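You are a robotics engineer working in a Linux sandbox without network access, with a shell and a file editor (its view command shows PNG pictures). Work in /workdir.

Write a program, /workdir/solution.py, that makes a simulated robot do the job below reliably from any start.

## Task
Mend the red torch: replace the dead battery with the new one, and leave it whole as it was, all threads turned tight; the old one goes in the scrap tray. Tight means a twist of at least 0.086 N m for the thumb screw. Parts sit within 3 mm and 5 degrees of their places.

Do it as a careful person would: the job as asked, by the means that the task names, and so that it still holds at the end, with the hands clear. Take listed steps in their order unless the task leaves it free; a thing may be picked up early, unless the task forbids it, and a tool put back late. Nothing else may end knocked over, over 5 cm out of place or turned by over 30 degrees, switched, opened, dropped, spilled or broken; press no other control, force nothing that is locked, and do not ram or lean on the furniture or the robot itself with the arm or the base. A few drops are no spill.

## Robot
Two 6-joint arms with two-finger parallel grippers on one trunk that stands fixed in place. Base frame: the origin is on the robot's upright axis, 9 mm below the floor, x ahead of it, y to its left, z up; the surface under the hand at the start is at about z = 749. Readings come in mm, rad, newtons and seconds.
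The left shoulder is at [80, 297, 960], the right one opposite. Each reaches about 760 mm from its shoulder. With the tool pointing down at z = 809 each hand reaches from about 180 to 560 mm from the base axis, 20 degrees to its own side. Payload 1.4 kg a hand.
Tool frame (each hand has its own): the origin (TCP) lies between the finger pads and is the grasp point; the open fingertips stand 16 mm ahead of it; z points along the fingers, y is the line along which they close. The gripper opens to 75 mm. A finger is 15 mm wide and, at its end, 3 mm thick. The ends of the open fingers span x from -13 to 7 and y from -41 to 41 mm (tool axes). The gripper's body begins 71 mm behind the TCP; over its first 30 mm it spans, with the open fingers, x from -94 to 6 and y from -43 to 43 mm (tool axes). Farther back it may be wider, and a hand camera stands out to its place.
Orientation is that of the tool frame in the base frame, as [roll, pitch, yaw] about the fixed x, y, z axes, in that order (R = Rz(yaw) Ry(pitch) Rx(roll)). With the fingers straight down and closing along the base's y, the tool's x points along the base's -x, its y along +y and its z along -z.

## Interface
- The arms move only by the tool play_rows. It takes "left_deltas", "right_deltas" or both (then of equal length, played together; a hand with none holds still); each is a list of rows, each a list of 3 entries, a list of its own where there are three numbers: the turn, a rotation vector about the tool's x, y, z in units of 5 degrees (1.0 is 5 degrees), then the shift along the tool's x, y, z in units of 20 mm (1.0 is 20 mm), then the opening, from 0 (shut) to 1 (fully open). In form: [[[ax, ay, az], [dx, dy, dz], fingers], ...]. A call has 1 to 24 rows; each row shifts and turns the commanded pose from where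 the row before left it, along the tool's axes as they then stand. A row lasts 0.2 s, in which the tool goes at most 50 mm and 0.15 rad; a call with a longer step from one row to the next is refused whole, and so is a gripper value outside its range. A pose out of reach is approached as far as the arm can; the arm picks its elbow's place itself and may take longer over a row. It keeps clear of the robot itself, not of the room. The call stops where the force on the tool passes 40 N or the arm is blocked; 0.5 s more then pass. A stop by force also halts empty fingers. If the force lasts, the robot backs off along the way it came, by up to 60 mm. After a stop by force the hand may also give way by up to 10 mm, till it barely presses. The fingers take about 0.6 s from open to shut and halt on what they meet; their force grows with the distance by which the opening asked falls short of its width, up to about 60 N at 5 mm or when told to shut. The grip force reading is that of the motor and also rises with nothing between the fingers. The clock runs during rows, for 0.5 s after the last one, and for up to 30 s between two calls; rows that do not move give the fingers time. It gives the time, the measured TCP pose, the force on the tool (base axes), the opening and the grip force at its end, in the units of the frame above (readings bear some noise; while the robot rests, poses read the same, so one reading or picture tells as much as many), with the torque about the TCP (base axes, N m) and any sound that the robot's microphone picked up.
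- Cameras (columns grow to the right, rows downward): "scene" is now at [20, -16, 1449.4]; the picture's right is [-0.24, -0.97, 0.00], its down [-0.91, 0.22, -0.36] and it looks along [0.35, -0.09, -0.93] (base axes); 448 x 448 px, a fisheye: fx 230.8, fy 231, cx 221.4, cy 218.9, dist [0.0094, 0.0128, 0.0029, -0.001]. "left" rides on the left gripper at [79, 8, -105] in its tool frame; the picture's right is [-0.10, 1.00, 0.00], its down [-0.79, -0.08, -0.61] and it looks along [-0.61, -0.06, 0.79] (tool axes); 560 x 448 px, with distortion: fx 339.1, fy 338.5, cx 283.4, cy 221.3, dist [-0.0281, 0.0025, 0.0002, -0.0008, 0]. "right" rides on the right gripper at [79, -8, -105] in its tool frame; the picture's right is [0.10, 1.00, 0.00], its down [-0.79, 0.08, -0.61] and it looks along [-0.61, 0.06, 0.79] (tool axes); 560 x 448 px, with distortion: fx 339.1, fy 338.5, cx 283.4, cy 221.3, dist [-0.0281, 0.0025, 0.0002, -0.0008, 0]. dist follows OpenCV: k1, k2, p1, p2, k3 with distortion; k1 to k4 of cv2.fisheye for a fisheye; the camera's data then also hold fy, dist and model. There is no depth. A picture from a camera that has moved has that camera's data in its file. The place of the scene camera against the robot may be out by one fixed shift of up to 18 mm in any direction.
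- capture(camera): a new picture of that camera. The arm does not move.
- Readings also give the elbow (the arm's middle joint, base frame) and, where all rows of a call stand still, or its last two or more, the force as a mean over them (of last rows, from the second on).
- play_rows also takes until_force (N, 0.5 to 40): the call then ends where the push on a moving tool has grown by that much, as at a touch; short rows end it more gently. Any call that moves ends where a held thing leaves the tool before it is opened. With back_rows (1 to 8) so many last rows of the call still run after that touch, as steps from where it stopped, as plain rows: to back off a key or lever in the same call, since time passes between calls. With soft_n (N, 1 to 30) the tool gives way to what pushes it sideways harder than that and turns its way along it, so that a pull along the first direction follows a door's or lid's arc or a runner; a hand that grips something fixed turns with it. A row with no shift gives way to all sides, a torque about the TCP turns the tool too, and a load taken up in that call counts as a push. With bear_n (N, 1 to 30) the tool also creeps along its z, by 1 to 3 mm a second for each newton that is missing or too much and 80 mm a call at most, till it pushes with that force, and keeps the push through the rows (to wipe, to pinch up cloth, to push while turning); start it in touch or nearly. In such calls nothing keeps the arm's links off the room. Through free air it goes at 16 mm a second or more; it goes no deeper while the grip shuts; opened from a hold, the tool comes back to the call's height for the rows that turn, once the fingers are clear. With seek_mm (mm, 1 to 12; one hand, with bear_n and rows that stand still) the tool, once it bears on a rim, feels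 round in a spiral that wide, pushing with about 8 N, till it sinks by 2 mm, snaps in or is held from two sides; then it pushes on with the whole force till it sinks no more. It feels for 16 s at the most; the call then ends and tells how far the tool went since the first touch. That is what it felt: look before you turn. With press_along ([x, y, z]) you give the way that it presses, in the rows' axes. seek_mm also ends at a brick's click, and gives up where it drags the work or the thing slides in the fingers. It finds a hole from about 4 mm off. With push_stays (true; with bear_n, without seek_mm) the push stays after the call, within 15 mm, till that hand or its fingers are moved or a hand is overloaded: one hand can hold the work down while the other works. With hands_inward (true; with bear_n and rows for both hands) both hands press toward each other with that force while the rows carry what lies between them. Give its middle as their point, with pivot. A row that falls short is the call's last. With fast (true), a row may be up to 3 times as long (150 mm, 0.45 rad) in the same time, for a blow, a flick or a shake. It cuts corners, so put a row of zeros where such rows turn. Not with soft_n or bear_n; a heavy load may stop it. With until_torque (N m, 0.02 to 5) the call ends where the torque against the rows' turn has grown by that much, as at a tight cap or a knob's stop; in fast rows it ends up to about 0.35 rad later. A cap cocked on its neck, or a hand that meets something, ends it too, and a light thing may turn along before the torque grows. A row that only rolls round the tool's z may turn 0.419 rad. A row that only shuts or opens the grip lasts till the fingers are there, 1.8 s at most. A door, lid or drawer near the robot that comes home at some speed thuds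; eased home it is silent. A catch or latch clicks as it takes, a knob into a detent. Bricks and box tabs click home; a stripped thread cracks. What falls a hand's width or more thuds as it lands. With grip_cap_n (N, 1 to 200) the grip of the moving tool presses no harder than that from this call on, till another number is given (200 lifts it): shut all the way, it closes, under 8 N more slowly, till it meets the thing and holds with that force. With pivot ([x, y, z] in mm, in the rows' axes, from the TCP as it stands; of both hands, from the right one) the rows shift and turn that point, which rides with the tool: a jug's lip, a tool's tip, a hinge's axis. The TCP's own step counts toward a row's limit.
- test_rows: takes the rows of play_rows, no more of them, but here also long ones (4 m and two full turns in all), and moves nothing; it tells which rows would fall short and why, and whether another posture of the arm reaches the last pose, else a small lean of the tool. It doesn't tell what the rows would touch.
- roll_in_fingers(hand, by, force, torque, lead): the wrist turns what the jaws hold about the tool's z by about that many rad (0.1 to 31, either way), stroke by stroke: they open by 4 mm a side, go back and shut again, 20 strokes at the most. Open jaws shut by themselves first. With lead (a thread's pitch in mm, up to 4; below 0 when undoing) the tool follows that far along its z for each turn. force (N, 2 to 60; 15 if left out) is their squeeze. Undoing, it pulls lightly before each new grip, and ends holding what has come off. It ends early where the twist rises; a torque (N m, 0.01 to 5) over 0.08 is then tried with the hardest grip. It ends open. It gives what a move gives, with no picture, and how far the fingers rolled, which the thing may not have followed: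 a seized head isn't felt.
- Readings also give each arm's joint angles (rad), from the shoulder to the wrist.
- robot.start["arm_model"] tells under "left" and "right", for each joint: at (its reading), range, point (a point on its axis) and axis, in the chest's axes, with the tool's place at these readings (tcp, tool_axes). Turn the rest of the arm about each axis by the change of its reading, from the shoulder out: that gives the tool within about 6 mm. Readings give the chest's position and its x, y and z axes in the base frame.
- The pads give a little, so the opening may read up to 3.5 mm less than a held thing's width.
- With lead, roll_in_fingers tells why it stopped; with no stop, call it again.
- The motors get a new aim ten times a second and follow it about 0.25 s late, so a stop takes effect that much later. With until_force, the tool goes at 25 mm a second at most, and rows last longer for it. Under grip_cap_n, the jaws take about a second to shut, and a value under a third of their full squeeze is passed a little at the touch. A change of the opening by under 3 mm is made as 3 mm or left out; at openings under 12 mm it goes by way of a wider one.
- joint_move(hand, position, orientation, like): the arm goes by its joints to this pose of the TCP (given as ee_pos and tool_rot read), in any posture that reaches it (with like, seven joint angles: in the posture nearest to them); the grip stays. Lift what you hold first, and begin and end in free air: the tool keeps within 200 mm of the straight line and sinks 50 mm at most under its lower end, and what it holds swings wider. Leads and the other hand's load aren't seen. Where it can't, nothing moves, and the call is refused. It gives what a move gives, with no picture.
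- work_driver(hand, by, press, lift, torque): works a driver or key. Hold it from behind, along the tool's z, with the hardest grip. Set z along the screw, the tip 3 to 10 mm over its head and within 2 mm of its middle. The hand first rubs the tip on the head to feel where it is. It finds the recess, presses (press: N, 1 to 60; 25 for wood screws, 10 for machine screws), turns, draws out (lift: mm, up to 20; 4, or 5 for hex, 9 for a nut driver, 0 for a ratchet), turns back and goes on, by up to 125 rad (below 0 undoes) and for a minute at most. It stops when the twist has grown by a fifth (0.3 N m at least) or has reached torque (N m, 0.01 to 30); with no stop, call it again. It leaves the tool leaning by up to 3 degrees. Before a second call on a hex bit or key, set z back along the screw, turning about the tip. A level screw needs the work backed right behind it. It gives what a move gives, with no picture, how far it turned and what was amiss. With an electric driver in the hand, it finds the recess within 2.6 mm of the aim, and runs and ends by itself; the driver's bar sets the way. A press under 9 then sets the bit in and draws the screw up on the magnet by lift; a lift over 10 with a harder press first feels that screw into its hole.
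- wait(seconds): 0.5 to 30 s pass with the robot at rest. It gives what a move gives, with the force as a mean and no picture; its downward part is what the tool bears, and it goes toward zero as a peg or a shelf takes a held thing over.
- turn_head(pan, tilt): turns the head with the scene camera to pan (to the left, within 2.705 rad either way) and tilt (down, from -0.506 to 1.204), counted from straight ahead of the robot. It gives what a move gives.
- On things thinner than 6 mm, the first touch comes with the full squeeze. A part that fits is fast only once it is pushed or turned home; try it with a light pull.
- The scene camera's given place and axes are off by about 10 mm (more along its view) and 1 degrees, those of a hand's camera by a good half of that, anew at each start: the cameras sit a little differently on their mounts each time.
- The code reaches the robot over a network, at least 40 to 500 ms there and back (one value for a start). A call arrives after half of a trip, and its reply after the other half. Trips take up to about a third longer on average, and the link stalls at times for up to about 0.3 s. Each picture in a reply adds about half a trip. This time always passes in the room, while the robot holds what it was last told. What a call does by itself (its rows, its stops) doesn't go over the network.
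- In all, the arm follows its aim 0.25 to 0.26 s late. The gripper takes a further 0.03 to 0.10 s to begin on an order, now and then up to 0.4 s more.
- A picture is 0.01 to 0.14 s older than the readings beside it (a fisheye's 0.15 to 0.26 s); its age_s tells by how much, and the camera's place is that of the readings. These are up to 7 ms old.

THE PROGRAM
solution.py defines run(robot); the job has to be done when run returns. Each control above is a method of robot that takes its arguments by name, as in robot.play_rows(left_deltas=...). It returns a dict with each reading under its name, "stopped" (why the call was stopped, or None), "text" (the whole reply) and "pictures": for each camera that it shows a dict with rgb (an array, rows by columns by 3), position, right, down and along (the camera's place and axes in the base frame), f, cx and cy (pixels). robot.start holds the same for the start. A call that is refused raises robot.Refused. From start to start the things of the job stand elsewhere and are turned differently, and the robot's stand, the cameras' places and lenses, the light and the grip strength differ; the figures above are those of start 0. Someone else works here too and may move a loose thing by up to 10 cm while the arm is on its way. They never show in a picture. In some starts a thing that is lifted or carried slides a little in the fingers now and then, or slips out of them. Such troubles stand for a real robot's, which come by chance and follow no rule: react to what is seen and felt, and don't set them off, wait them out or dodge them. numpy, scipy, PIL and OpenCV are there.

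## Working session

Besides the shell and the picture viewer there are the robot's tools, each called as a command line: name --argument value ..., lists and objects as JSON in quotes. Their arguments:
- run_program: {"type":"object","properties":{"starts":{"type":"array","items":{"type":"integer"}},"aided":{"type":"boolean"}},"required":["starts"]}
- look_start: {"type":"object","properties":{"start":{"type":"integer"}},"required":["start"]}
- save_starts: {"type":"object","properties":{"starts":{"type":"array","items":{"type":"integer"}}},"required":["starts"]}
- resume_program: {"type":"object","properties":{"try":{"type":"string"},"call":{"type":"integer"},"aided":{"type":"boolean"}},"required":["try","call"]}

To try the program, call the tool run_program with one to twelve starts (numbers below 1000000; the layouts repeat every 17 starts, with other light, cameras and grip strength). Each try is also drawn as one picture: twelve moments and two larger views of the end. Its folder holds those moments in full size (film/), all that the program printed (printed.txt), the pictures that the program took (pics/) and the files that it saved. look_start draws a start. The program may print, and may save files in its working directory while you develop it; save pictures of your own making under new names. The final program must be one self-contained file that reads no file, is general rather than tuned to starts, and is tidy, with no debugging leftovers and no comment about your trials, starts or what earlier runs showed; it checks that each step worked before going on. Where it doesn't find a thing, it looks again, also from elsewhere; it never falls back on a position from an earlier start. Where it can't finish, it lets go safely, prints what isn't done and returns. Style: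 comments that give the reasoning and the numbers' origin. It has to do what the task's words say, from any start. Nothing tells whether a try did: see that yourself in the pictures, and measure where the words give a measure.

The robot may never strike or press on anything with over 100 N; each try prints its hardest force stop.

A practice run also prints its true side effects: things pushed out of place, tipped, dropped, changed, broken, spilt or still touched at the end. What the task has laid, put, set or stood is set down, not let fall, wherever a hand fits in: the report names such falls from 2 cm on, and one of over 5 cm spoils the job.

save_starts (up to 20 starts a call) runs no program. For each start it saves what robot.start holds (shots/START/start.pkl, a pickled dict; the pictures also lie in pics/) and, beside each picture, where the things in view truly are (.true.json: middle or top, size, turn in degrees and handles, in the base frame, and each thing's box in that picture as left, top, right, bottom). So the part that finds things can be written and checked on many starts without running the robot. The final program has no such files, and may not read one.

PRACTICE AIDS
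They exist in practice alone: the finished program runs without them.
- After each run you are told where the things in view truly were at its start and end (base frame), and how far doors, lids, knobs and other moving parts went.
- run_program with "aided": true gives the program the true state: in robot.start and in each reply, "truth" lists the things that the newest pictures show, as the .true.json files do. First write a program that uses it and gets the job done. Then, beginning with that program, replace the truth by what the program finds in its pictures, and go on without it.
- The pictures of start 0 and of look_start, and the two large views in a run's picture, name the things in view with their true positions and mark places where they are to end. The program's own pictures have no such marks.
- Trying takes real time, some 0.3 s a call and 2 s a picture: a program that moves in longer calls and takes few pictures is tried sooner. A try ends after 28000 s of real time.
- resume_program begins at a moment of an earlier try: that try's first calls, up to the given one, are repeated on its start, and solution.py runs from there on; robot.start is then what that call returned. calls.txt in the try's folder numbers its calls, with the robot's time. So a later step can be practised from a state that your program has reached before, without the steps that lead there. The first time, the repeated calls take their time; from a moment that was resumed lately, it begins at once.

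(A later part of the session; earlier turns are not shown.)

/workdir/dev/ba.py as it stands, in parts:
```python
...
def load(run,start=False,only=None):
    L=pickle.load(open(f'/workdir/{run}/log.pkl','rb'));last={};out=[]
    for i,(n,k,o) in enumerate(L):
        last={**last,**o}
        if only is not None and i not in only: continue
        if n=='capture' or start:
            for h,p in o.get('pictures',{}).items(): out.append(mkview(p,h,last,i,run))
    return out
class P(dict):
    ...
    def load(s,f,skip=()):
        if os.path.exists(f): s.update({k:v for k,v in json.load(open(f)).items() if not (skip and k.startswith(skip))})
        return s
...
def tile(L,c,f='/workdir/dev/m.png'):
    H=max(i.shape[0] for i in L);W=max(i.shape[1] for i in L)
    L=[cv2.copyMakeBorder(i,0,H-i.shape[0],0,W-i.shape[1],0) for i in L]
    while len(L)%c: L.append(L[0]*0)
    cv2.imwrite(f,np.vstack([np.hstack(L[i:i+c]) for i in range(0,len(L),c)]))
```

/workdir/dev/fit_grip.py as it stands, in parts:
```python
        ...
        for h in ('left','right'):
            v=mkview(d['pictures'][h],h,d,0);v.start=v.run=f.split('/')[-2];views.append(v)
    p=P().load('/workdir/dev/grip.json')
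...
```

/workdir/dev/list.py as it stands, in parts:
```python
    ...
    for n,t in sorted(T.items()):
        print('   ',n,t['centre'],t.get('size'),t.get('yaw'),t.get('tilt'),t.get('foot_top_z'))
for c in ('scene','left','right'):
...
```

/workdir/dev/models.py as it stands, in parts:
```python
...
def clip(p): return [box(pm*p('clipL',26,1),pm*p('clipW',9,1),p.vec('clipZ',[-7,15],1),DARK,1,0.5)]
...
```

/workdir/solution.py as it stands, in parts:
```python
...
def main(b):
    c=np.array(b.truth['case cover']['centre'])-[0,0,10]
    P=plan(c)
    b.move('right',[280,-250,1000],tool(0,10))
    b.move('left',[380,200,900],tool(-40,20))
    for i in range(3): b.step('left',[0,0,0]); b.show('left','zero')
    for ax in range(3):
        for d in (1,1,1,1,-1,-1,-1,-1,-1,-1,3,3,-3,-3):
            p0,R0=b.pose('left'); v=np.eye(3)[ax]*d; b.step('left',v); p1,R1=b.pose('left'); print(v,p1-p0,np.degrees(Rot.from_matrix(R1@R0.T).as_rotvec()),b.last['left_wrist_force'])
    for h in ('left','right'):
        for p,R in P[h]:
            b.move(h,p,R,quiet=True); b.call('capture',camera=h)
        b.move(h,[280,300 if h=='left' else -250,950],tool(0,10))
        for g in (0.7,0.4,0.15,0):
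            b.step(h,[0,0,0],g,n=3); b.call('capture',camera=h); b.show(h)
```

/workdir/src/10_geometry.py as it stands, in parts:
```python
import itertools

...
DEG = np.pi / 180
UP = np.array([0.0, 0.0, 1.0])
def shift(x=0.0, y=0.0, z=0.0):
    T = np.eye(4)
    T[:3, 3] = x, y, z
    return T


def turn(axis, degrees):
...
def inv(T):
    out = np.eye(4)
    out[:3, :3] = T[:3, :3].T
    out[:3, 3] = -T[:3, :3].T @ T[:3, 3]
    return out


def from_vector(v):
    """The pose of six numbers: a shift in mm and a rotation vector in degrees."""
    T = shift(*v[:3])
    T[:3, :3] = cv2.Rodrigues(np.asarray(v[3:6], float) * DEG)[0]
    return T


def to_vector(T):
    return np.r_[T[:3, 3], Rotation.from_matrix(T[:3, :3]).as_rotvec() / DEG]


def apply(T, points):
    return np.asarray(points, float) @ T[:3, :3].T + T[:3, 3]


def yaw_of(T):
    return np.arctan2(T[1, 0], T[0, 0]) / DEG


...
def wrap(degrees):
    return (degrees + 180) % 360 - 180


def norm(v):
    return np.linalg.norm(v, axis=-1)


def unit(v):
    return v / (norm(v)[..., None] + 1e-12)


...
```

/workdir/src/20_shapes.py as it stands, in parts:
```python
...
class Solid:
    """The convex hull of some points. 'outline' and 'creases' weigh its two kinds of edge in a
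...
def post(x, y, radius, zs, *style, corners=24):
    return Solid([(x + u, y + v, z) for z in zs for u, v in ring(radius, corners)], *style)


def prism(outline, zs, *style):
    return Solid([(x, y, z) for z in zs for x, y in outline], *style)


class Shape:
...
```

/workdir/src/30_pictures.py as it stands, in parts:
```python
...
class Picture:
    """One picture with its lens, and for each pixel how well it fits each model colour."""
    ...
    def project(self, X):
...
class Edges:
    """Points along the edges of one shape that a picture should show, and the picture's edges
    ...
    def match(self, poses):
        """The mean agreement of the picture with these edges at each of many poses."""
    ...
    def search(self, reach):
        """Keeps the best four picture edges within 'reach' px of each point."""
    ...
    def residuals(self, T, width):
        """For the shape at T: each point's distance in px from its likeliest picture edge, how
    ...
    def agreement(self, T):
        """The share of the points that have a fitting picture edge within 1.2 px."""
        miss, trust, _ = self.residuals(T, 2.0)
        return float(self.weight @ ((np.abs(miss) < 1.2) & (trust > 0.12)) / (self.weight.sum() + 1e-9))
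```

```bash
cd /workdir && cat > src/15_kinematics.py <<'E'
# ---------------------------------------------------------------------------------------------
# Arm kinematics. Link lengths and joint ranges are those of robot.start["arm_model"].
# ---------------------------------------------------------------------------------------------

SIDE = {"left": 1, "right": -1}
WRIST = np.array([-44.0, 0.0, -166.33])  # where the last two axes meet, in the tool frame
UPPER_ARM, FOREARM, FOREARM_BEND = 264.0, np.hypot(245, 60), np.arctan2(60, 245) / DEG
# The elbow's lower limit is where the arm is straight.
JOINT_LOW = np.array([-148, -88, FOREARM_BEND, -88, 2, -118])
JOINT_HIGH = np.array([173, 118, 175, 88, 178, 118])
FULL_OPENING = 75.0


def shoulder(hand):
    return np.array([60.0, 300.0 * SIDE[hand], 960.0])


def pointing(yaw, pitch=0.0, roll=0.0):
    """The tool pointing down, its camera looking toward 'yaw', the fingers swung that way by 'pitch'."""
    return turn("z", yaw) @ turn("y", -pitch) @ turn("x", roll) @ turn("y", 180)


def forward(hand, q):
    """The tool pose at joint angles q, and a point on each joint's axis and its direction."""
    s = SIDE[hand]
    chain = ((shoulder(hand), "z", -s, 0), ((20, 0, 0), "y", 1, 0), ((0, 0, UPPER_ARM), "y", 1, 90),
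             ((245, 0, 60), "y", 1, 90), ((0, 0, -74), "x", s, 90), ((0, 0, 0), "z", s, 0))
    T, points, axes = np.eye(4), [], []
    for (link, axis, sign, zero), angle in zip(chain, q):
        T = T @ shift(*link) @ turn(axis, sign * (angle - zero))
        points.append(T[:3, 3])
        axes.append(sign * T[:3, "xyz".index(axis)])
    return T @ shift(*WRIST) @ turn("y", 180), np.array(points), np.array(axes)


def inverse(hand, T):
    """Joint angles for a tool pose. Out of reach, the elbow's angle lies below its limit."""
    s = SIDE[hand]
    wrist = apply(T, WRIST) - shoulder(hand)
    azimuth = np.arctan2(wrist[1], wrist[0]) / DEG
    R = turn("z", -azimuth) @ T @ turn("y", 180)
    pitch = np.arctan2(R[0, 2], R[2, 2])
    swing, roll = -np.arcsin(np.clip(R[1, 2], -1, 1)), np.arctan2(R[1, 0], R[1, 1])
    out, up = norm(wrist[:2]) - 20 + 74 * np.sin(pitch), wrist[2] + 74 * np.cos(pitch)
    c = (out ** 2 + up ** 2 - UPPER_ARM ** 2 - FOREARM ** 2) / (2 * UPPER_ARM * FOREARM)
    bend = np.arccos(np.clip(c, -1, 1))
    q1 = (np.arctan2(out, up) - np.arctan2(FOREARM * np.sin(bend), UPPER_ARM + FOREARM * np.cos(bend))) / DEG
    q2 = bend / DEG + FOREARM_BEND
    return np.array([-s * azimuth, q1, q2 - 100 * max(c - 1, 0), pitch / DEG + 180 - q1 - q2,
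                     90 + s * swing / DEG, s * roll / DEG])


def joint_room(hand, T):
    """Degrees left to the nearest joint limit. Near full stretch the elbow turns a long way for
    each mm, so there it counts less."""
    q = inverse(hand, T)
    low = q - JOINT_LOW
    low[2] = (low[2] - 14) / 2
    return min(low.min(), (JOINT_HIGH - q).min())
E
cat > src/40_belief.py <<'E'
# ---------------------------------------------------------------------------------------------
# What the robot believes: one Kalman filter over its own errors and the poses of the things
# ---------------------------------------------------------------------------------------------

def adjoint(T):
    """Carries a small motion (mm, degrees) from the frame T to the frame that T is given in."""
    A = np.zeros((6, 6))
    A[:3, :3] = A[3:, 3:] = T[:3, :3]
    A[:3, 3:] = np.cross(T[:3, 3], T[:3, :3].T).T * DEG
    return A


def spread(mm, degrees):
    return np.r_[np.broadcast_to(mm, 3), np.broadcast_to(degrees, 3)].astype(float)


class Belief:
    """A tree of frames with one joint covariance. A hand's frame hangs on its arm, whose true
    joint angles are the read ones plus an offset and a sag under the hand's weight. Every
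    picture therefore also calibrates the arm that took it."""

    PLAY = spread(0.6, 0.18)  # what that arm model leaves over: backlash and reading noise
    MODEL_ERROR = np.diag(spread(0.15, 0.15) ** 2)  # no number of edge points tells a pose better

    def __init__(self):
        self.value, self.parent, self.index, self.shape = {}, {}, {}, {}
        self.cov = np.zeros((0, 0))
        self.read, self.opening = {}, {}
        for hand in SIDE:
            self.put(hand + " base", np.eye(4), spread(6, 0.3))
            self.put(hand + " offsets", np.zeros(6), [0.7, 0.7, 1.2, 2, 2, 2.5])
            self.put(hand + " sag", np.array([0, 0, 0.1, 0.6, 0.6, 0]), [0, 0.1, 0.15, 0.4, 0.4, 0])
            self.put(hand, np.eye(4), self.PLAY)
            self.put(hand + " camera", camera_mount(hand), spread([3.5, 3.5, 6], 0.35), hand)

    def put(self, name, value, sigma, parent=None):
        """Forgets all about a frame and starts it anew."""
        if name not in self.index:
            self.index[name] = slice(len(self.cov), len(self.cov) + 6)
            self.cov = np.pad(self.cov, (0, 6))
        self.value[name], self.parent[name] = value, parent
        self.cov[self.index[name]] = self.cov[:, self.index[name]] = 0
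        self.loosen(name, sigma)

    def loosen(self, name, sigma):
        i = self.index[name]
        self.cov[i, i] += np.diag(np.square(sigma) + 1e-6)

    def attach(self, name, parent, sigma):
        self.put(name, self.pose(name, parent), sigma, parent)

    def take_reading(self, hand, T, opening):
        step = to_vector(inv(self.read.get(hand, T)) @ T)
        way = norm(step[:3]) + 3 * norm(step[3:])
        if way > 0.05:
            # The play found at one place holds less the farther the hand goes from there.
            kept, i = 0.85 * np.exp(-way / 120), self.index[hand]
            self.value[hand] = from_vector(kept * to_vector(self.value[hand]))
            self.cov[i] *= kept
            self.cov[:, i] *= kept
            self.loosen(hand, self.PLAY * np.sqrt(1 - kept ** 2))
        self.read[hand], self.opening[hand] = T, opening

    def arm(self, hand, read):
        """Where the tool is when its pose reads so, before play, and the Jacobian of that."""
        q = inverse(hand, read)
        nominal, points, axes = forward(hand, q)
        # The hand's weight, some 13 N, acts about 35 mm below the wrist.
        moment = (np.cross(apply(read, WRIST + [0, 0, 35]) - points, -0.013 * UP) * axes).sum(1)
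        T, points, axes = forward(hand, q + self.value[hand + " offsets"] + self.value[hand + " sag"] * moment)
        base, J = self.locate(hand + " base")
        twists = adjoint(base) @ np.c_[np.cross(points, axes) * DEG, axes].T
        J[:, self.index[hand + " offsets"]] = twists
        J[:, self.index[hand + " sag"]] = twists * moment
        return base @ T @ inv(nominal) @ read, J

    def locate(self, name):
        """A frame's pose in the base frame, and how it moves there with the filter's state."""
        if name is None:
            return np.eye(4), np.zeros((6, len(self.cov)))
        T, J = self.arm(name, self.read[name]) if name in SIDE else self.locate(self.parent[name])
        T = T @ self.value[name]
        J[:, self.index[name]] = adjoint(T)
        return T, J

    def pose(self, name, frame=None):
        return inv(self.locate(frame)[0]) @ self.locate(name)[0]

    def relative(self, name, frame):
        """The pose in another frame, and its Jacobian in the thing's own axes."""
        (T, J), (F, JF) = self.locate(name), self.locate(frame)
        return inv(F) @ T, adjoint(inv(T)) @ (J - JF)

    def sigma(self, name, frame):
        J = self.relative(name, frame)[1]
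        return np.sqrt(np.diag(J @ self.cov @ J.T))

    def reading_for(self, hand, T):
        """The pose to command so that the tool truly gets to T."""
        read = T
        for _ in range(3):
            read = read @ inv(self.arm(hand, read)[0] @ self.value[hand]) @ T
        return read

    def scene(self, camera, without=()):
        view = inv(self.pose(camera))
        out = [(shape, view @ self.pose(name)) for name, shape in self.shape.items() if name not in without]
        for hand in SIDE:
            if hand not in without:
                out.append((gripper(hand, round(self.opening[hand]), False), view @ self.pose(hand)))
        return out

    def fit(self, picture, names, enough=0.45, shapes=None):
        """Fits the named things to a picture. Returns the share of their edges that it shows,
        and learns from it only if that is enough."""
        shapes = shapes or [self.shape[name] for name in names]
        poses, jacobians = zip(*(self.relative(name, picture.camera) for name in names))
        others = self.scene(picture.camera, names)
        # Only the things' poses before the camera matter here: they are searched in whitened
        # coordinates z, and the rest of the state follows by its correlation with them.
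        J = np.vstack(jacobians)
        root = np.linalg.cholesky(J @ self.cov @ J.T + 1e-6 * np.eye(len(J)))
        roots = np.split(root, len(names))

        def placed(z):
            return [T @ from_vector(L @ z) for T, L in zip(poses, roots)]

        def edges(z, spacing):
            own = list(zip(shapes, placed(z)))
            return [Edges(picture, shape, T, own + others, spacing) for shape, T in own]

        z = np.zeros(len(J))
        found = edges(z, 4.0)
        count = sum(map(len, found))
        if count < 8:
            return 0.0
        z = self.coarse_search(edges(z, max(2.0, count / 50)), poses, roots)
        for reach, widths in ((7, (5, 3, 2, 1.5)), (4, (1.5, 1, 1))):
            found = [e.search(reach) for e in edges(z, 4.0 if count > 150 else 2.5)]
            for width in widths:
                information, pull = np.eye(len(z)), z.copy()
                for e, T, L in zip(found, placed(z), roots):
                    miss, trust, slope = e.residuals(T, width)
                    weighted = slope.T * trust * e.weight
                    soften = np.linalg.inv(np.eye(6) + weighted @ slope @ self.MODEL_ERROR)
                    information += L.T @ soften @ weighted @ slope @ L
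                    pull += L.T @ soften @ weighted @ miss
                z = z - np.linalg.solve(information, pull)
        weights = [e.weight.sum() + 1e-9 for e in found]
        share = float(np.average([e.agreement(T) for e, T in zip(found, placed(z))], weights=weights))
        dev_fit(self, picture, names, found, placed(z), root @ z, z, share, enough)  #DEV
        if share >= enough:
            gain = np.linalg.solve(root, J @ self.cov).T
            self.cov = self.cov - gain @ (np.eye(len(z)) - np.linalg.inv(information)) @ gain.T
            self.cov = (self.cov + self.cov.T) / 2
            self.correct(gain @ z)
            # A large correction is not quite linear: a second step lands on the fitted poses.
            rest = [to_vector(inv(self.pose(name, picture.camera)) @ T) for name, T in zip(names, placed(z))]
            self.correct(gain @ np.linalg.solve(root.T @ root + 0.01 * np.eye(len(z)), root.T @ np.concatenate(rest)))
        return share

    def correct(self, step):
        for name, i in self.index.items():
            old = self.value[name]
            self.value[name] = old + step[i] if old.ndim == 1 else old @ from_vector(step[i])

    @staticmethod
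    def coarse_search(found, poses, roots):
        """Tries poses drawn from the prior, then ever closer round the best of them."""
        size = roots[0].shape[1]
        blur = max(np.percentile(norm(e.search(1).residuals(T, 1)[2] @ L), 80)
                   for e, T, L in zip(found, poses, roots) if len(e))
        if blur < 2:
            return np.zeros(size)
        random, best, step = np.random.default_rng(0), np.zeros((1, size)), 1.2
        total = sum(e.weight.sum() for e in found)
        draws = int(np.clip(30 * blur ** 2, 400, 4000))
        while step * blur > 0.8:
            tries = np.vstack([best, best[np.arange(draws) % len(best)] + step * random.normal(size=(draws, size))])
            score = -0.003 * norm(tries) ** 2
            for e, T, L in zip(found, poses, roots):
                moves = np.tile(np.eye(4), (len(tries), 1, 1))
                moves[:, :3, 3] = tries @ L[:3].T
                moves[:, :3, :3] = Rotation.from_rotvec(tries @ L[3:].T * DEG).as_matrix()
                score = score + e.match(T @ moves) * e.weight.sum() / total
            best, step, draws = tries[np.argsort(-score)[:12]], step * 0.55, 500
        return best[0]
E
cat > src/25_models.py <<'E'
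# ---------------------------------------------------------------------------------------------
# The gripper and the things of the job. Dimensions were measured from many-view pictures.
# ---------------------------------------------------------------------------------------------

BOTH = np.array([-1.0, 1.0])
TIP = 16.0  # the fingertips stand this far ahead of the TCP


def camera_mount(hand):
    """The stated place of a hand camera in its tool frame."""
    s = SIDE[hand]
    right, along = unit(np.array([-0.0978 * s, 0.9952, 0])), unit(np.array([-0.6091, -0.0598 * s, 0.7908]))
    T = shift(79.26, 7.03, -103.7) if hand == "left" else shift(79.62, -7.62, -104.95)
    T[:3, :3] = Rotation.from_matrix(np.c_[right, np.cross(along, right), along]).as_matrix()
    return T


def finger(with_rack):
    """One finger, its pad at y = 0 and its back toward +y. One of the two carries a rack on
    the camera's side."""
    kink = [(5.8, 0.33, -9.4), (-33.2, 0.9, -16.1), (-33.2, 5.9, -16.1), (6.87, 7.03, -12.4)]
    tip = [(x, y + t, z) for x, y, z in ((5.8, 0, 16), (-4.95, 0, 16), (-15.3, -0.2, 4)) for t in (0, 2.78)]
    back = [(6.7, 22.73, -50.1), (4.7, 24.43, -60.7)] if with_rack else [(6.8, 24.62, -54.3), (6.9, 24.54, -62.4)]
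    out = [Solid(tip + kink, DARK), Solid(kink + back + [(5.8, 1, -61), (-75, 3.5, -63), (-75, 23.5, -63)], DARK)]
    if with_rack:
        out += [box((1.57, 7.95), (-33, 22), (-64.82, -72), DARK), box((-20, 9), (-36.5, 26), (-66, -80), UNSURE, 0)]
    return out


@functools.lru_cache(maxsize=None)
def gripper(hand, opening, with_edges):
    solids = [box((-94, 0.18), 42.6 * BOTH, (-71.03, -110), DARK)]
    for s in (1, -1):
        solids += [Solid((f.points + [0, opening / 2 + 0.41, 0]) * [1, s, 1], f.colour, f.outline)
                   for f in finger(s == SIDE[hand])]
    if not with_edges:
        solids = [Solid(f.points + 0.5 * np.sign(f.points - f.points.mean(0)), UNSURE, 0) for f in solids]
    return Shape(solids)


# The torch's frame lies in the plane where its two halves meet, on its axis and half way along
# it: x toward the lens, y toward the handle, z up.
SPLIT = 40.0  # the height of that plane over the table


def arch(x, half_width, height, corner):
    a = np.linspace(0, np.pi / 2, 7)
    return [(x, s * (half_width - corner + corner * np.cos(t)), height - corner + corner * np.sin(t))
            for s in BOTH for t in a] + [(x, s * half_width, 0) for s in BOTH]


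def half_case():
    arches = [arch(-114, 27.96, 27.7, 11.7), arch(49.4, 27.96, 27.7, 11.7), arch(66.3, 31.3, 31.3, 31.3),
              arch(101, 38.7, 38.7, 38.7), arch(114, 38.6, 38.6, 38.6)]
    handle = ([(-100.5, 24), (-88, 24), (-86.1, 56), (-88.1, 67.5), (-98.2, 62.5)],
              [(-88.1, 56), (18.2, 56), (18.2, 67.5), (-88.1, 67.5)],
              [(33.5, 24), (49, 24), (24.2, 64.5), (18.2, 67.5), (14, 56)])
    return ([Solid(a + b, RED) for a, b in zip(arches, arches[1:])]
            + [prism(outline, (0, 8.95), RED) for outline in handle])


COVER = Shape(half_case() + [box((-32.27, 24.28), 15.23 * BOTH, (26.7, 27.8), PALE)]
              + [box(-36 + s * np.array([26.5, 29]), (56, 68), (0, 13), RED, 0) for s in BOTH])
BODY = Shape([Solid(s.points * [1, 1, -1], RED) for s in half_case()] + [box((16, 36), (-30, -20), (-12, -3), UNSURE, 0)])
CRADLE = Shape([box((-125.9, 44), 40.7 * BOTH, (-40, -24.1), WOOD, 1, 1), box((-125.9, -114.4), 29.5 * BOTH, (-24.1, -11.1), WOOD, 1, 1)]
               + [box(xs, (29.5 * s, 40.7 * s), (-24.1, -11.1), WOOD, 1, 1) for s in BOTH for xs in ((-125.9, -83.8), (5.9, 44))])
SCREW = Shape([post(0, 0, 8.85, (36, 45), METAL, 1, 0.5), post(0, 0, 2, (0, 36), METAL, corners=12)])
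CLIP = Shape([box(25.85 * BOTH, 8.85 * BOTH, (0, 21), DARK, 1, 0.5)])
BATTERY = Shape([box((-45.4, 33.1), 22.2 * BOTH, (0, 28.2), YELLOW, 1, 1), box((33.1, 45.5), 22.2 * BOTH, (0, 28.2), DARK)])
BLOCK = Shape([box(39.85 * BOTH, 14.86 * BOTH, (0, 29.3), WOOD, 1, 1)] + [post(25 * s, 0, 2.55, (28, 29.4), SHADE, 2, corners=16) for s in BOTH])
E
sed -i 's/^import itertools/import functools\nimport itertools/' src/10_geometry.py
cat > src/50_arms.py <<'E'
# ---------------------------------------------------------------------------------------------
# Moving the arms
# ---------------------------------------------------------------------------------------------

class Trouble(Exception):
    """A step did not work out."""


def between(A, B, share):
    """A pose on the straight way from A to B."""
    T = A @ from_vector(np.r_[0, 0, 0, to_vector(inv(A) @ B)[3:] * share])
    T[:3, 3] += (B[:3, 3] - A[:3, 3]) * share
    return T


def raised(T, height):
    return shift(0, 0, height) @ T


class Arm:
    """One arm. Poses handed to it are true ones; it commands what has to be read there."""

    def __init__(self, rig, hand):
        self.rig, self.hand, self.belief = rig, hand, rig.belief
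        self.command = self.read  # rows count from the last commanded pose
        self.jaws = FULL_OPENING

    @property
    def read(self):
        return self.belief.read[self.hand]

    @property
    def pose(self):
        return self.belief.pose(self.hand)

    @property
    def opening(self):
        return self.belief.opening[self.hand]

    @property
    def force(self):
        return np.array(self.rig.readings[self.hand + "_wrist_force"])

    def room(self, *poses):
        return min(joint_room(self.hand, self.belief.reading_for(self.hand, T)) for T in poses)

    def play(self, steps, **options):
        """Plays one row for each (commanded pose, opening), and returns the last reply."""
        for first in range(0, len(steps), 24):
            rows = []
            for T, jaws in steps[first:first + 24]:
                v = to_vector(inv(self.command) @ T).round(5)
                rows.append([(v[3:] / 5).tolist(), (v[:3] / 20).tolist(), float(jaws) / FULL_OPENING])
                self.command, self.jaws = T, jaws
            reply = self.rig.call("play_rows", **{self.hand + "_deltas": rows}, **options)
            if reply["stopped"]:
                break
        return reply

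    def line(self, goal, mm=30.0, degrees=7.0, start=None):
        """Commanded poses along the straight way to the commanded pose 'goal'."""
        start = self.command if start is None else start
        v = to_vector(inv(start) @ goal)
        n = int(max(norm(v[:3]) / mm, norm(v[3:]) / degrees)) + 1
        return [between(start, goal, (k + 1) / n) for k in range(n)]

    def move(self, T, mm=30.0, jaws=None, **options):
        jaws = self.jaws if jaws is None else jaws
        return self.play([(P, jaws) for P in self.line(self.belief.reading_for(self.hand, T), mm)], **options)

    def swing(self, T, jaws=None):
        """To T with all joints turning evenly, which stays within their ranges."""
        a, b = inverse(self.hand, self.command), inverse(self.hand, self.belief.reading_for(self.hand, T))
        way = [forward(self.hand, a + (b - a) * s)[0] for s in np.linspace(0, 1, 21)]
        steps = np.array([to_vector(inv(A) @ B) for A, B in zip(way, way[1:])])
        n = int(20 * max(norm(steps[:, :3]).max() / 35, norm(steps[:, 3:]).max() / 7.5)) + 1
        jaws = self.jaws if jaws is None else jaws
        return self.play([(forward(self.hand, a + (b - a) * (k + 1) / n)[0], jaws) for k in range(n)])

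    def settle(self, T, within=0.5, tries=5):
        """The soft joints stop short of their command, so it is shifted by what is missing."""
        for _ in range(tries):
            miss = to_vector(inv(self.pose) @ T)
            if norm(miss[:3]) < within and norm(miss[3:]) < 0.7:
                break
            self.play([(P, self.jaws) for P in self.line(self.command @ from_vector(miss))])

    def grip(self, jaws, force=None):
        options = {} if force is None else {"grip_cap_n": force}
        return self.play([(self.command, jaws)] * 2, **options)

    def look(self):
        return self.rig.picture(self.hand)


class Rig:
    """The robot with its latest readings and its belief."""

    def __init__(self, robot):
        self.robot, self.readings, self.belief = robot, {}, Belief()
        self.note(robot.start)
        self.left, self.right = Arm(self, "left"), Arm(self, "right")

    def note(self, reply):
        self.readings.update(reply)
        for hand in SIDE:
            T = shift(*self.readings[hand + "_ee_pos"])
            T[:3, :3] = Rotation.from_euler("xyz", self.readings[hand + "_tool_rot"]).as_matrix()
            self.belief.take_reading(hand, T, self.readings[hand + "_opening"])

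    def call(self, control, **arguments):
        reply = getattr(self.robot, control)(**arguments)
        self.note(reply)
        dev_call(self, control, arguments, reply)  #DEV
        return reply

    def picture(self, camera):
        picture = Picture(self.call("capture", camera=camera)["pictures"][camera])
        picture.camera = camera + " camera"
        return picture
E
cat > dev/hooks.py <<'E'
# development hooks
import pickle, os, base64, zlib, traceback, time
np.set_printoptions(precision=2, suppress=True, linewidth=200)
class DEV:
    log=[]; n=0; verbose=True; truth={}; fits=[]; snaps={}; raw=None; draw=True; out='.'
def dev_truth(reply):
    for t in reply.get('truth') or []:
        if 'centre' in t: DEV.truth[t['name']]=t
def dev_state(b):
    return pickle.dumps(dict(value=b.value,parent=b.parent,index=b.index,cov=b.cov.astype('f8'),read=b.read,opening=b.opening,
        shape={n:[k for k,v in globals().items() if v is s][0] for n,s in b.shape.items()}))
def dev_restore(b,blob):
    d=pickle.loads(blob);d['shape']={n:globals()[k] for n,k in d['shape'].items()};b.__dict__.update(d)
def dev_call(rig,control,k,o):
    DEV.n+=1;dev_truth(o);o=dict(o);o['n']=DEV.n
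    if control=='capture':
        DEV.raw=o['pictures'][k['camera']]['rgb'];DEV.rawn=DEV.n;o['belief']=zlib.compress(dev_state(rig.belief));DEV.im=None
    DEV.log.append((control,k,o))
    if control=='capture' or not DEV.verbose: return
    hs=[h for h in SIDE if h+'_deltas' in k or k.get('hand')==h] or ['left']
    for h in hs:
        a=getattr(rig,h);b=rig.belief;F='table' if 'table' in b.value else None;T=b.pose(h,F);R=b.pose(F)[:3,:3];r=rig.readings
        e=Rotation.from_matrix((T@turn('y',180))[:3,:3]).as_euler('ZYX',degrees=True)*[1,-1,1]
        f=lambda v,d=1:' '.join(f'{x:.{d}f}' for x in v)
        extra={a:b for a,b in o.items() if not a.startswith(('left','right','chest','head','clock','text','pictures','truth')) and b is not None and a!='n'}
        opt=' '.join(f'{a}={b}' for a,b in k.items() if not a.endswith('deltas') and a!='hand')
        print(f"{DEV.n} {h[0].upper()}{len(k.get(h+'_deltas',[])) or control} {opt} p[{f(T[:3,3])}] r[{f(e)}] lag[{f(R.T@(a.read[:3,3]-a.command[:3,3]))}] F[{f(R.T@a.force,0)}] M[{f(R.T@r[h+'_moment'],2)}] o{r[h+'_opening']} g{r[h+'_grip_force']}",extra or '')
def dev_fit(b,pic,names,found,poses,d,z,share,enough):
    if DEV.verbose: print(f"   fit {pic.camera[0]} {share:.2f}{'' if share>=enough else ' NO'} z{norm(z):.1f}",'; '.join(f"{n} {e.agreement(T):.2f}/{len(e)} {np.round(x,1)}" for n,e,T,x in zip(names,found,poses,d.reshape(-1,6))))
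    if not DEV.draw: return
    s=2
    if not hasattr(pic,'im'): pic.im=cv2.resize(np.clip(255*(np.maximum(pic.rgb[...,::-1],0)/255.)**.8,0,255).astype(np.uint8),None,fx=s,fy=s,interpolation=cv2.INTER_CUBIC);pic.n=DEV.n
    for E,T in zip(found,poses):
        if not len(E): continue
        r,t,_=E.residuals(T,2.);u=(pic.project(apply(T,E.points))+.5)*s-.5
        for a,m,c in zip(u,r,t):
            cv2.circle(pic.im,tuple(np.rint(a*16).astype(int)),16,(255,0,255) if share<enough else (0,255,0) if abs(m)<.6 and c>.12 else (0,255,255) if abs(m)<1.2 and c>.12 else (255,128,0),-1,cv2.LINE_AA,4)
    cv2.imwrite(f'{DEV.out}/fit_{pic.n:04d}.jpg',pic.im if pic.fisheye else pic.im[::-1,::-1])
def dev_save():
    pickle.dump(DEV.log,open('log.pkl','wb'));pickle.dump(DEV.snaps,open('snaps.pkl','wb'))
def dev_snap(rig,tag='',extra=None):
    DEV.snaps[DEV.n]=zlib.compress(pickle.dumps((dev_state(rig.belief),{h:{k:v for k,v in getattr(rig,h).__dict__.items() if k not in('rig','belief')} for h in SIDE},rig.readings|{'pictures':{}},extra)))
    print('== SNAP',DEV.n,tag)
def dev_resume(rig):
    if not RESUME: return None
    st,arms,readings,extra=pickle.loads(zlib.decompress(base64.b64decode(RESUME[1])));DEV.n=RESUME[0]
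    dev_restore(rig.belief,st)
    for h in SIDE: getattr(rig,h).__dict__.update(arms[h])
    return extra
def dev_show(rig,*names):
    b=rig.belief
    for n in names: print('   ',n,'in',b.parent[n],to_vector(b.value[n]) if b.value[n].ndim==2 else b.value[n],'+-',np.sqrt(np.diag(b.cov))[b.index[n]])
def dev_true(rig):
    for t in rig.readings.get('truth',[]):
        if 'centre' in t and not t['name'].startswith(('brown','leaf','scrap')):
            T=inv(DEV.torch)@shift(*t['centre']);print('    true',t['name'],T[:3,3].round(1),t.get('size'),'yaw',round(wrap(t.get('yaw',0)-yaw_of(DEV.torch))),'tilt',t.get('tilt'),np.array(t.get('foot_top_z',[0,0]))-DEV.torch[2,3])
E
cat > dev/build.py <<'E'
"""build.py final | build.py script.py [run call]"""
import sys,glob,pickle,base64,re
parts=[open(f).read().rstrip('\n')+'\n' for f in sorted(glob.glob('/workdir/src/*.py'))]
s='\n\n'.join(parts)
if sys.argv[1]=='final':
    s=''.join(l for l in s.splitlines(True) if not l.rstrip().endswith('#DEV'))
else:
    s+='\n'+open('/workdir/dev/hooks.py').read()
    r=None
    if len(sys.argv)>2:
        d=glob.glob(f'/workdir/runs/{sys.argv[2]}*')[0];n=int(sys.argv[3]);r=(n,base64.b64encode(pickle.load(open(d+'/snaps.pkl','rb'))[n]).decode())
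    s+=f'RESUME={r!r}\n'+open(sys.argv[1]).read()
open('/workdir/solution.py','w').write(s)
compile(s,'solution.py','exec')
E
cat > dev/x0.py <<'E'
def viewpose(arm,target,yaw,pitch,dist,up=0.25,roll=0):
    T=pointing(yaw,pitch,roll);C=T@camera_mount(arm.hand)
    return shift(*(target-apply(C,unit(np.array([0,-up,1]))*dist)))@T
def setup(rig):
    b=rig.belief;t=DEV.truth['case cover']
    T=shift(*t['centre'][:2],t['foot_top_z'][0])@turn('z',t['yaw'])@shift(0,-14.5,-40)
    b.put('table',T,spread(3,[.05,.05,1]))
    def add(n,s,T,sig,par): b.put(n,T,sig,par);b.shape[n]=s
    add('cradle',CRADLE,shift(0,0,40),spread(0.01,0.01),'table')
    add('body',BODY,shift(0,0,40),spread([.7,.7,.1],[.2,.1,.4]),'table')
    add('cover',COVER,np.eye(4),spread(.1,.1),'body')
    add('clip',CLIP,shift(-36,62,-8),spread(.3,.3),'body')
    add('screw0',SCREW,shift(-102,0,-4.9),spread(.2,.1),'body');add('screw1',SCREW,shift(40,0,-4.9),spread(.2,.1),'body')
    add('block',BLOCK,shift(-209,95,0),spread([5,5,.1],[0,0,3]),'table')
    DEV.torch=T
    for h in SIDE:
        pic=Picture(rig.robot.start['pictures'][h]);pic.camera=h+' camera'
        b.fit(pic,[h],shapes=[gripper(h,b.opening[h],True)])
def run(robot):
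    rig=Rig(robot);dev_truth(robot.start);DEV.log.append(('start',{},dict(robot.start)))
    try:
        if RESUME: DEV.torch=dev_resume(rig)
        else: setup(rig)
        main(rig,rig.belief,rig.left,rig.right)
    finally: dev_snap(rig,'end',DEV.torch);dev_save()
E
cat dev/x0.py > dev/x.py; cat >> dev/x.py <<'E'
def main(rig,b,L,R):
    R.swing(shift(280,-250,950)@pointing(10,20))
    y=yaw_of(b.pose('table'))
    for yaw,pitch,roll in ((80,10,0),(-50,20,0),(20,30,15),(0,5,0)):
        T=viewpose(L,apply(b.pose('body'),[-30,10,10]),y+yaw,pitch,240,roll=roll);print(L.room(T));L.swing(T)
        pic=L.look();b.fit(pic,['left'],shapes=[gripper('left',L.opening,True)]);b.fit(pic,['cover','body','cradle','clip','screw0','screw1']);b.fit(pic,['block'])
    dev_show(rig,'left base','left offsets','left sag','left camera','table','body','block')
    G=b.pose('screw0')@shift(0,0,36.5+TIP)@pointing(20,0)
    L.move(raised(G,20),jaws=32);pic=L.look();b.fit(pic,['cover','body','cradle','clip','screw0','screw1'])
    dev_snap(rig,'',DEV.torch)
    G=b.pose('screw0')@shift(0,0,36.5+TIP)@pointing(20,0)
    L.move(G,10);L.settle(G);pic=L.look();b.fit(pic,['cover','body','cradle','clip','screw0','screw1'])
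    dev_snap(rig,'',DEV.torch)
    for i in range(3):
        o=rig.call('roll_in_fingers',hand='left',by=-10,force=30,lead=-1.0);print(o['text'][-300:])
        L.look();dev_true(rig)
        if L.opening<20: break
E
python3 dev/build.py dev/x.py
```

```text
(no output)
```

run_program --starts '[0]' --aided true

```text
start 0: the program ran to its end; ended at 230 s after 20 calls; force stops 0; side effects: wt cover is still touched; picture: runs/005_start0/film.png
truly, at the start (base frame, mm): new battery middle [600.0, -52.0, 764.0], turned -117.0 degrees; case cover middle [442.0, 164.0, 809.0], turned -51.0 degrees; grip clip middle [456.0, 222.0, 793.0], turned -51.0 degrees; thumb screw middle [366.0, 234.0, 808.0], turned -51.0 degrees; scrap tray top [459.0, -76.0, 753.0], turned -51.0 degrees; torch body middle [442.0, 164.0, 786.0], turned -51.0 degrees; scrap tray middle [459.0, -76.0, 762.0], turned -51.0 degrees; leaflet middle [694.0, 335.0, 882.0], turned -57.0 degrees; brown mailer right lid wing middle [196.0, 575.0, 751.0], turned to 0.0 degrees (shut 90.0, open 0.0)
truly, at the end (base frame, mm): new battery middle [600.0, -52.0, 764.0], turned -117.0 degrees; case cover middle [448.0, 158.0, 809.0], turned -50.0 degrees; grip clip middle [462.0, 216.0, 793.0], turned -50.0 degrees; thumb screw middle [372.0, 226.0, 808.0], turned 69.0 degrees; thumb screw middle [463.0, 118.0, 808.0], turned -50.0 degrees; scrap tray top [459.0, -76.0, 753.0], turned -51.0 degrees; torch body middle [448.0, 158.0, 786.0], turned -50.0 degrees; brown mailer right inner wall middle [126.0, 402.0, 751.0], turned to -0.0 degrees (shut 90.0, open 0.0); scrap tray middle [459.0, -76.0, 762.0], turned -51.0 degrees; leaflet middle [694.0, 335.0, 882.0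], turned -57.0 degrees; brown mailer right wall top middle [104.0, 429.0, 751.0], turned to -0.0 degrees (shut 90.0, open 0.0); brown mailer right outer wall middle [82.0, 456.0, 751.0], turned to -0.0 degrees (shut 90.0, open 0.0); brown mailer right back ear middle [137.0, 517.0, 751.0], turned to 0.0 degrees (shut 90.0, open 0.0)
truly, parts that move: brown mailer right lid wing turns from 90 (shut) to 0 (open) degrees: 0 at the start, 0 to 0 on the way, 0 at the end; brown mailer right inner wall turns from 90 (shut) to 0 (open) degrees: -0 at the start, -0 to -0 on the way, -0 at the end; brown mailer right wall top turns from 90 (shut) to 0 (open) degrees: -0 at the start, -0 to -0 on the way, -0 at the end; brown mailer right outer wall turns from 90 (shut) to 0 (open) degrees: -0 at the start, -0 to -0 on the way, -0 at the end; brown mailer right back ear turns from 90 (shut) to 0 (open) degrees: 0 at the start, 0 to 0 on the way, 0 at the end
0.0, 2.203, 0.911, 1.595, 0.066]
right_elbow: [-3.0, -316.3, 1210.0]
chest position: [-0.0, 0.1, 960.1]
chest axes: [[1.0, 0.0, 0.0], [0.0, 1.0, 0.0], [0.0, 0.0, 1.0]]
head pan, tilt: [-0.237, 1.201]
fingers rolled: -2.129
strokes: 4
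    true new battery [267.3   1.4  15. ] [94.0, 44.0, 30.0] yaw -66 tilt 0 [ 0. 30.]
    true case cover [ 0.6 15.3 60. ] [228.0, 107.0, 39.0] yaw 0 tilt 0 [40. 79.]
    true grip clip [-35.6  62.7  44. ] [52.0, 18.0, 22.0] yaw 0 tilt 0 [33. 55.]
    true thumb screw [-100.8   -0.4   59. ] [18.0, 18.0, 45.0] yaw 122 tilt 0 [37. 82.]
    true torch body [ 0.6 15.3 37. ] [228.0, 107.0, 72.0] yaw 0 tilt 0 [ 1. 73.]
17 Lroll_in_fingers by=-10 force=30 lead=-1.0 p[-103.5 3.7 83.1] r[164.1 -2.3 1.4] lag[-0.3 5.9 -1.4] F[-0 -0 1] M[-0.01 -0.00 -0.02] o75.0 g0.1 {'fingers rolled': -0.035, 'strokes': 2}
ng: 75.0
right_grip_force: 0.1
right_joint angles: [0.248, -0.326, 0.0, 2.203, 0.911, 1.595, 0.066]
right_elbow: [-3.0, -316.3, 1210.0]
chest position: [-0.0, 0.1, 960.1]
chest axes: [[1.0, 0.0, 0.0], [0.0, 1.0, 0.0], [0.0, 0.0, 1.0]]
head pan, tilt: [-0.237, 1.201]
fingers rolled: -0.035
strokes: 2
    true new battery [267.3   1.4  15. ] [94.0, 44.0, 30.0] yaw -66 tilt 0 [ 0. 30.]
    true case cover [ 2.  15.4 60. ] [228.0, 107.0, 39.0] yaw 0 tilt 0 [40. 79.]
    true grip clip [-34.2  62.8  44. ] [52.0, 18.0, 22.0] yaw 0 tilt 0 [33. 55.]
    true thumb screw [-99.4  -0.2  59. ] [18.0, 18.0, 45.0] yaw 129 tilt 0 [37. 82.]
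    true torch body [ 2.  15.4 37. ] [228.0, 107.0, 72.0] yaw 0 tilt 0 [ 1. 73.]
19 Lroll_in_fingers by=-10 force=30 lead=-1.0 p[-108.0 9.7 82.7] r[164.9 -1.7 1.0] lag[-4.9 12.0 -1.8] F[1 -0 2] M[0.10 0.02 0.04] o0.0 g0.2 {'stopped': 'the grip shut on nothing', 'fingers rolled': -0.017, 'strokes': 1}
ht_joint angles: [0.248, -0.326, 0.0, 2.203, 0.911, 1.595, 0.066]
right_elbow: [-3.0, -316.3, 1210.0]
chest position: [-0.0, 0.1, 960.1]
chest axes: [[1.0, 0.0, 0.0], [0.0, 1.0, 0.0], [0.0, 0.0, 1.0]]
head pan, tilt: [-0.237, 1.201]
fingers rolled: -0.017
strokes: 1
stopped: the grip shut on nothing
    true new battery [267.3   1.4  15. ] [94.0, 44.0, 30.0] yaw -66 tilt 0 [ 0. 30.]
    true case cover [ 8.4 15.4 60. ] [228.0, 107.0, 39.0] yaw 1 tilt 0 [40. 79.]
    true grip clip [-27.8  62.8  44. ] [52.0, 18.0, 22.0] yaw 1 tilt 0 [33. 55.]
    true thumb screw [-92.2  -0.9  59. ] [18.0, 18.0, 45.0] yaw 120 tilt 0 [37. 82.]
    true torch body [ 8.4 15.4 37. ] [228.0, 107.0, 72.0] yaw 1 tilt 0 [ 1. 73.]
== SNAP 20 end
```

```bash
cd /workdir; cat runs/005*/printed.txt | cut -c1-330 | head -70
```

```text
   fit l 0.93 z2.1 left 0.93/305 [-2.8 -4.4  3.5 -0.   0.5 -0. ]
   fit r 0.91 z2.0 right 0.91/353 [-5.6 -3.3  0.2  0.3  0.2 -0. ]
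1 R7  p[216.4 -369.5 201.8] r[61.0 19.7 -0.0] lag[-3.5 2.4 0.7] F[1 3 2] M[-0.06 0.02 -0.08] o75.0 g0.0 
30.851055455370854
2 L5  p[-37.5 -27.9 163.4] r[79.9 10.1 -0.2] lag[1.2 -2.3 2.1] F[-4 -2 -0] M[-0.08 -0.00 -0.06] o75.0 g0.1 
   fit l 0.94 z0.5 left 0.94/317 [0.  0.  0.  0.  0.1 0. ]
   fit l 0.86 z1.4 cover 0.82/196 [ 2.1 -3.9  0.5 -1.3 -1.   2.5]; body 0.78/54 [ 2.1 -3.9  0.5 -1.3 -1.   2.5]; cradle 0.97/190 [ 1.9 -3.8  0.5 -1.2 -1.   2.5]; clip 0.95/63 [-0.4 -5.8 -1.6 -1.3 -1.   2.5]; screw0 0.65/34 [ 2.2 -8.4 -1.2 -1.3 -1.   2.5]; screw1 0.82/28 [ 2.2 -2.3  1.1 -1.3 -1.   2.5]
   fit l 0.96 z0.2 block 0.96/163 [ 0.4 -0.3  0.1  0.   0.   0. ]
21.86633671436448
4 L18  p[-63.9 52.5 154.2] r[-50.1 19.7 0.0] lag[-0.5 -1.7 0.9] F[-1 -4 -1] M[0.08 0.02 0.05] o75.0 g0.0 
   fit l 0.76 z0.3 left 0.76/318 [-0. -0. -0. -0.  0. -0.]
   fit l 0.79 z3.2 cover 0.95/139 [-0.9  4.2 -0.6  0.6 -0.3  0.1]; body 0.57/87 [-1.   4.3 -0.6  0.6 -0.3  0.1]; cradle 0.85/81 [-0.8  4.2 -0.6  0.6 -0.3  0.1]; clip 0.65/83 [-1.1  4.3 -0.2  0.6 -0.3  0.1]; screw0 0.67/31 [-0.9  4.1 -1.2  0.6 -0.3  0.1]; screw1 1.00/18 [-0.9  4.4 -0.4  0.6 -0.3  0.1]
39.12931302102962
6 L13  p[-87.5 -39.5 137.4] r[19.5 29.7 14.8] lag[0.9 0.2 -1.7] F[2 1 1] M[-0.01 0.07 -0.10] o75.0 g0.0 
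   fit l 0.94 z0.2 left 0.94/330 [-0.  0.  0.  0.  0.  0.]
   fit l 0.79 z1.6 cover 0.80/135 [-1.1 -0.9 -2.  -0.3  0.   0. ]; body 0.24/45 [-1.1 -0.9 -2.  -0.3 -0.   0. ]; cradle 0.93/144 [-1.1 -1.  -2.  -0.3  0.   0. ]; clip 0.96/42 [-1.2 -1.  -2.3 -0.3  0.   0. ]; screw0 0.82/40 [-1.1 -1.  -2.  -0.3 -0.   0. ]; screw1 0.94/22 [-1.1 -0.9 -1.9 -0.3  0.   0. ]
26.801130174173764
8 L6  p[-57.3 12.8 162.7] r[-0.6 5.1 0.1] lag[-0.4 0.2 -1.4] F[-3 -4 -2] M[0.02 0.01 0.03] o75.0 g0.1 
   fit l 0.92 z0.1 left 0.92/331 [ 0. -0.  0.  0.  0. -0.]
   fit l 0.83 z1.7 cover 0.90/243 [-0.8  0.9  0.2  0.1  0.1 -0. ]; body 0.64/53 [-0.8  0.9  0.1  0.1  0.1 -0. ]; cradle 0.66/97 [-0.8  0.9  0.1  0.1  0.1 -0. ]; clip 1.00/64 [-0.8  0.9  0.4  0.2  0.1 -0. ]; screw0 0.87/39 [-0.8  1.   0.4  0.1  0.1 -0. ]; screw1 0.92/22 [-0.8  0.9  0.1  0.1  0.1 -0. ]
    left base in None [ 3.88 -2.06  0.33 -0.03 -0.06 -0.11] +- [4.21 4.49 3.56 0.21 0.23 0.29]
    left offsets in None [ 0.28 -0.36  0.67  0.14  1.2  -1.74] +- [0.54 0.51 0.78 0.61 0.24 0.4 ]
    left sag in None [0.   0.01 0.07 0.22 0.15 0.  ] +- [0.   0.07 0.13 0.27 0.37 0.  ]
    left camera in left [  83.29   11.59 -106.12  -29.    -31.95   91.7 ] +- [0.26 0.17 0.07 0.07 0.09 0.08]
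    table in None [429.89 155.39 748.93   0.     0.01 -50.45] +- [2.81 2.81 2.75 0.05 0.05 0.61]
    body in table [ 0.04  0.1  39.99 -0.16 -0.01 -0.03] +- [0.16 0.16 0.09 0.15 0.09 0.12]
    block in table [-208.81   94.96    0.01    0.      0.     -0.03] +- [0.44 0.62 0.1  0.   0.   0.38]
10 L4  p[-100.5 0.7 106.9] r[19.5 0.4 -0.2] lag[1.9 0.2 -0.7] F[1 -0 0] M[-0.01 0.02 -0.01] o31.6 g0.1 
   fit l 0.87 z1.8 cover 0.88/119 [-0.9  0.6  0.2 -0.  -0.1  0.1]; body 0.84/38 [-0.9  0.6  0.2 -0.  -0.1  0.1]; cradle 0.90/177 [-0.9  0.6  0.2 -0.1 -0.1  0. ]; clip 0.85/15 [-0.9  0.6  0.2 -0.  -0.1  0. ]; screw0 0.75/43 [-0.8  0.5  0.1 -0.  -0.1  0.1]; screw1 0.00/0 [-0.9  0.6  0.3 -0.  -0.1  0.1]
== SNAP 11 
12 L3  p[-100.8 -0.6 88.6] r[19.8 0.1 -0.2] lag[1.3 -1.0 1.0] F[1 0 0] M[-0.02 0.01 -0.00] o31.6 g0.1 
13 L1  p[-101.8 0.3 87.5] r[19.9 0.1 -0.2] lag[1.5 -0.8 0.9] F[0 -0 1] M[0.03 0.03 0.01] o31.6 g0.1 
   fit l 0.84 z1.4 cover 0.83/115 [-0.4 -0.6  0.1 -0.1  0.  -0.1]; body 0.82/33 [-0.5 -0.6  0.1 -0.1  0.  -0.1]; cradle 0.88/183 [-0.4 -0.6  0.1 -0.1 -0.  -0.1]; clip 1.00/1 [-0.3 -0.6 -0.  -0.1  0.  -0.1]; screw0 0.72/48 [-0.4 -0.5  0.1 -0.1  0.  -0.1]; screw1 0.00/0 [-0.5 -0.6  0.1 -0.1  0.  -0.1]
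== SNAP 14 
15 Lroll_in_fingers by=-10 force=30 lead=-1.0 p[-101.3 1.7 83.6] r[162.6 -1.2 0.8] lag[2.0 3.7 -1.0] F[1 1 -1] M[0.01 -0.03 0.00] o74.8 g0.2 {'fingers rolled': -2.129, 'strokes': 4}
ng: 75.0
right_grip_force: 0.1
right_joint angles: [0.248, -0.326, 0.0, 2.203, 0.911, 1.595, 0.066]
right_elbow: [-3.0, -316.3, 1210.0]
chest position: [-0.0, 0.1, 960.1]
chest axes: [[1.0, 0.0, 0.0], [0.0, 1.0, 0.0], [0.0, 0.0, 1.0]]
head pan, tilt: [-0.237, 1.201]
fingers rolled: -2.129
strokes: 4
    true new battery [267.3   1.4  15. ] [94.0, 44.0, 30.0] yaw -66 tilt 0 [ 0. 30.]
    true case cover [ 0.6 15.3 60. ] [228.0, 107.0, 39.0] yaw 0 tilt 0 [40. 79.]
    true grip clip [-35.6  62.7  44. ] [52.0, 18.0, 22.0] yaw 0 tilt 0 [33. 55.]
    true thumb screw [-100.8   -0.4   59. ] [18.0, 18.0, 45.0] yaw 122 tilt 0 [37. 82.]
    true torch body [ 0.6 15.3 37. ] [228.0, 107.0, 72.0] yaw 0 tilt 0 [ 1. 73.]
17 Lroll_in_fingers by=-10 force=30 lead=-1.0 p[-103.5 3.7 83.1] r[164.1 -2.3 1.4] lag[-0.3 5.9 -1.4] F[-0 -0 1] M[-0.01 -0.00 -0.02] o75.0 g0.1 {'fingers rolled': -0.035, 'strokes': 2}
ng: 75.0
right_grip_force: 0.1
right_joint angles: [0.248, -0.326, 0.0, 2.203, 0.911, 1.595, 0.066]
right_elbow: [-3.0, -316.3, 1210.0]
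chest position: [-0.0, 0.1, 960.1]
chest axes: [[1.0, 0.0, 0.0], [0.0, 1.0, 0.0], [0.0, 0.0, 1.0]]
head pan, tilt: [-0.237, 1.201]
fingers rolled: -0.035
strokes: 2
    true new battery [267.3   1.4  15. ] [94.0, 44.0, 30.0] yaw -66 tilt 0 [ 0. 30.]
    true case cover [ 2.  15.4 60. ] [228.0, 107.0, 39.0] yaw 0 tilt 0 [40. 79.]
    true grip clip [-34.2  62.8  44. ] [52.0, 18.0, 22.0] yaw 0 tilt 0 [33. 55.]
    true thumb screw [-99.4  -0.2  59. ] [18.0, 18.0, 45.0] yaw 129 tilt 0 [37. 82.]
    true torch body [ 2.  15.4 37. ] [228.0, 107.0, 72.0] yaw 0 tilt 0 [ 1. 73.]
19 Lroll_in_fingers by=-10 force=30 lead=-1.0 p[-108.0 9.7 82.7] r[164.9 -1.7 1.0] lag[-4.9 12.0 -1.8] F[1 -0 2] M[0.10 0.02 0.04] o0.0 g0.2 {'stopped': 'the grip shut on nothing', 'fingers rolled': -0.017, 'strokes': 1}
ht_joint angles: [0.248, -0.326, 0.0, 2.203, 0.911, 1.595, 0.066]
right_elbow: [-3.0, -316.3, 1210.0]
chest position: [-0.0, 0.1, 960.1]
chest axes: [[1.0, 0.0, 0.0], [0.0, 1.0, 0.0], [0.0, 0.0, 1.0]]
head pan, tilt: [-0.237, 1.201]
```

```bash
cd /workdir && cat dev/x0.py > dev/x.py; cat >> dev/x.py <<'E'
def see(rig,b,L,s):
    b.loosen('body',spread([2,1,.1],[.5,.1,.5]));b.loosen(s,spread([.1,.1,1.5],[.2,.2,0]))
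    DEV.verbose=False;pic=L.look();sh=b.fit(pic,['cover','body','cradle','clip',s]);DEV.verbose=True
    print('   seen',round(sh,2),to_vector(b.value['body']),to_vector(b.value[s]),[(t['centre'],t['yaw'],t['tilt']) for t in rig.readings['truth'] if t['name']=='thumb screw'])
def main(rig,b,L,R):
    s='screw0'
    G=lambda a,z=0,p=0: b.pose('body')@shift(*b.value[s][:3,3])@shift(0,0,z+41)@pointing(a,p)@shift(1,0,-(TIP-5))
    a0,a1=-50,130
    for i in range(8):
        p=0 if i<4 else 15
        L.play([(b.reading_for('left',G(a,0,p)),32) for a in np.linspace(20 if i==0 else a1,a0,24)])
        see(rig,b,L,s);L.settle(G(a0,0,p),0.8)
        L.grip(0,25)
        L.play([(b.reading_for('left',G(a,(a-a0)/360*1.5,p)),0) for a in np.linspace(a0,a1,24)])
        L.grip(32)
        dev_snap(rig,'',DEV.torch)
    see(rig,b,L,s)
E
python3 dev/build.py dev/x.py 005 14
```

```text
(no output)
```

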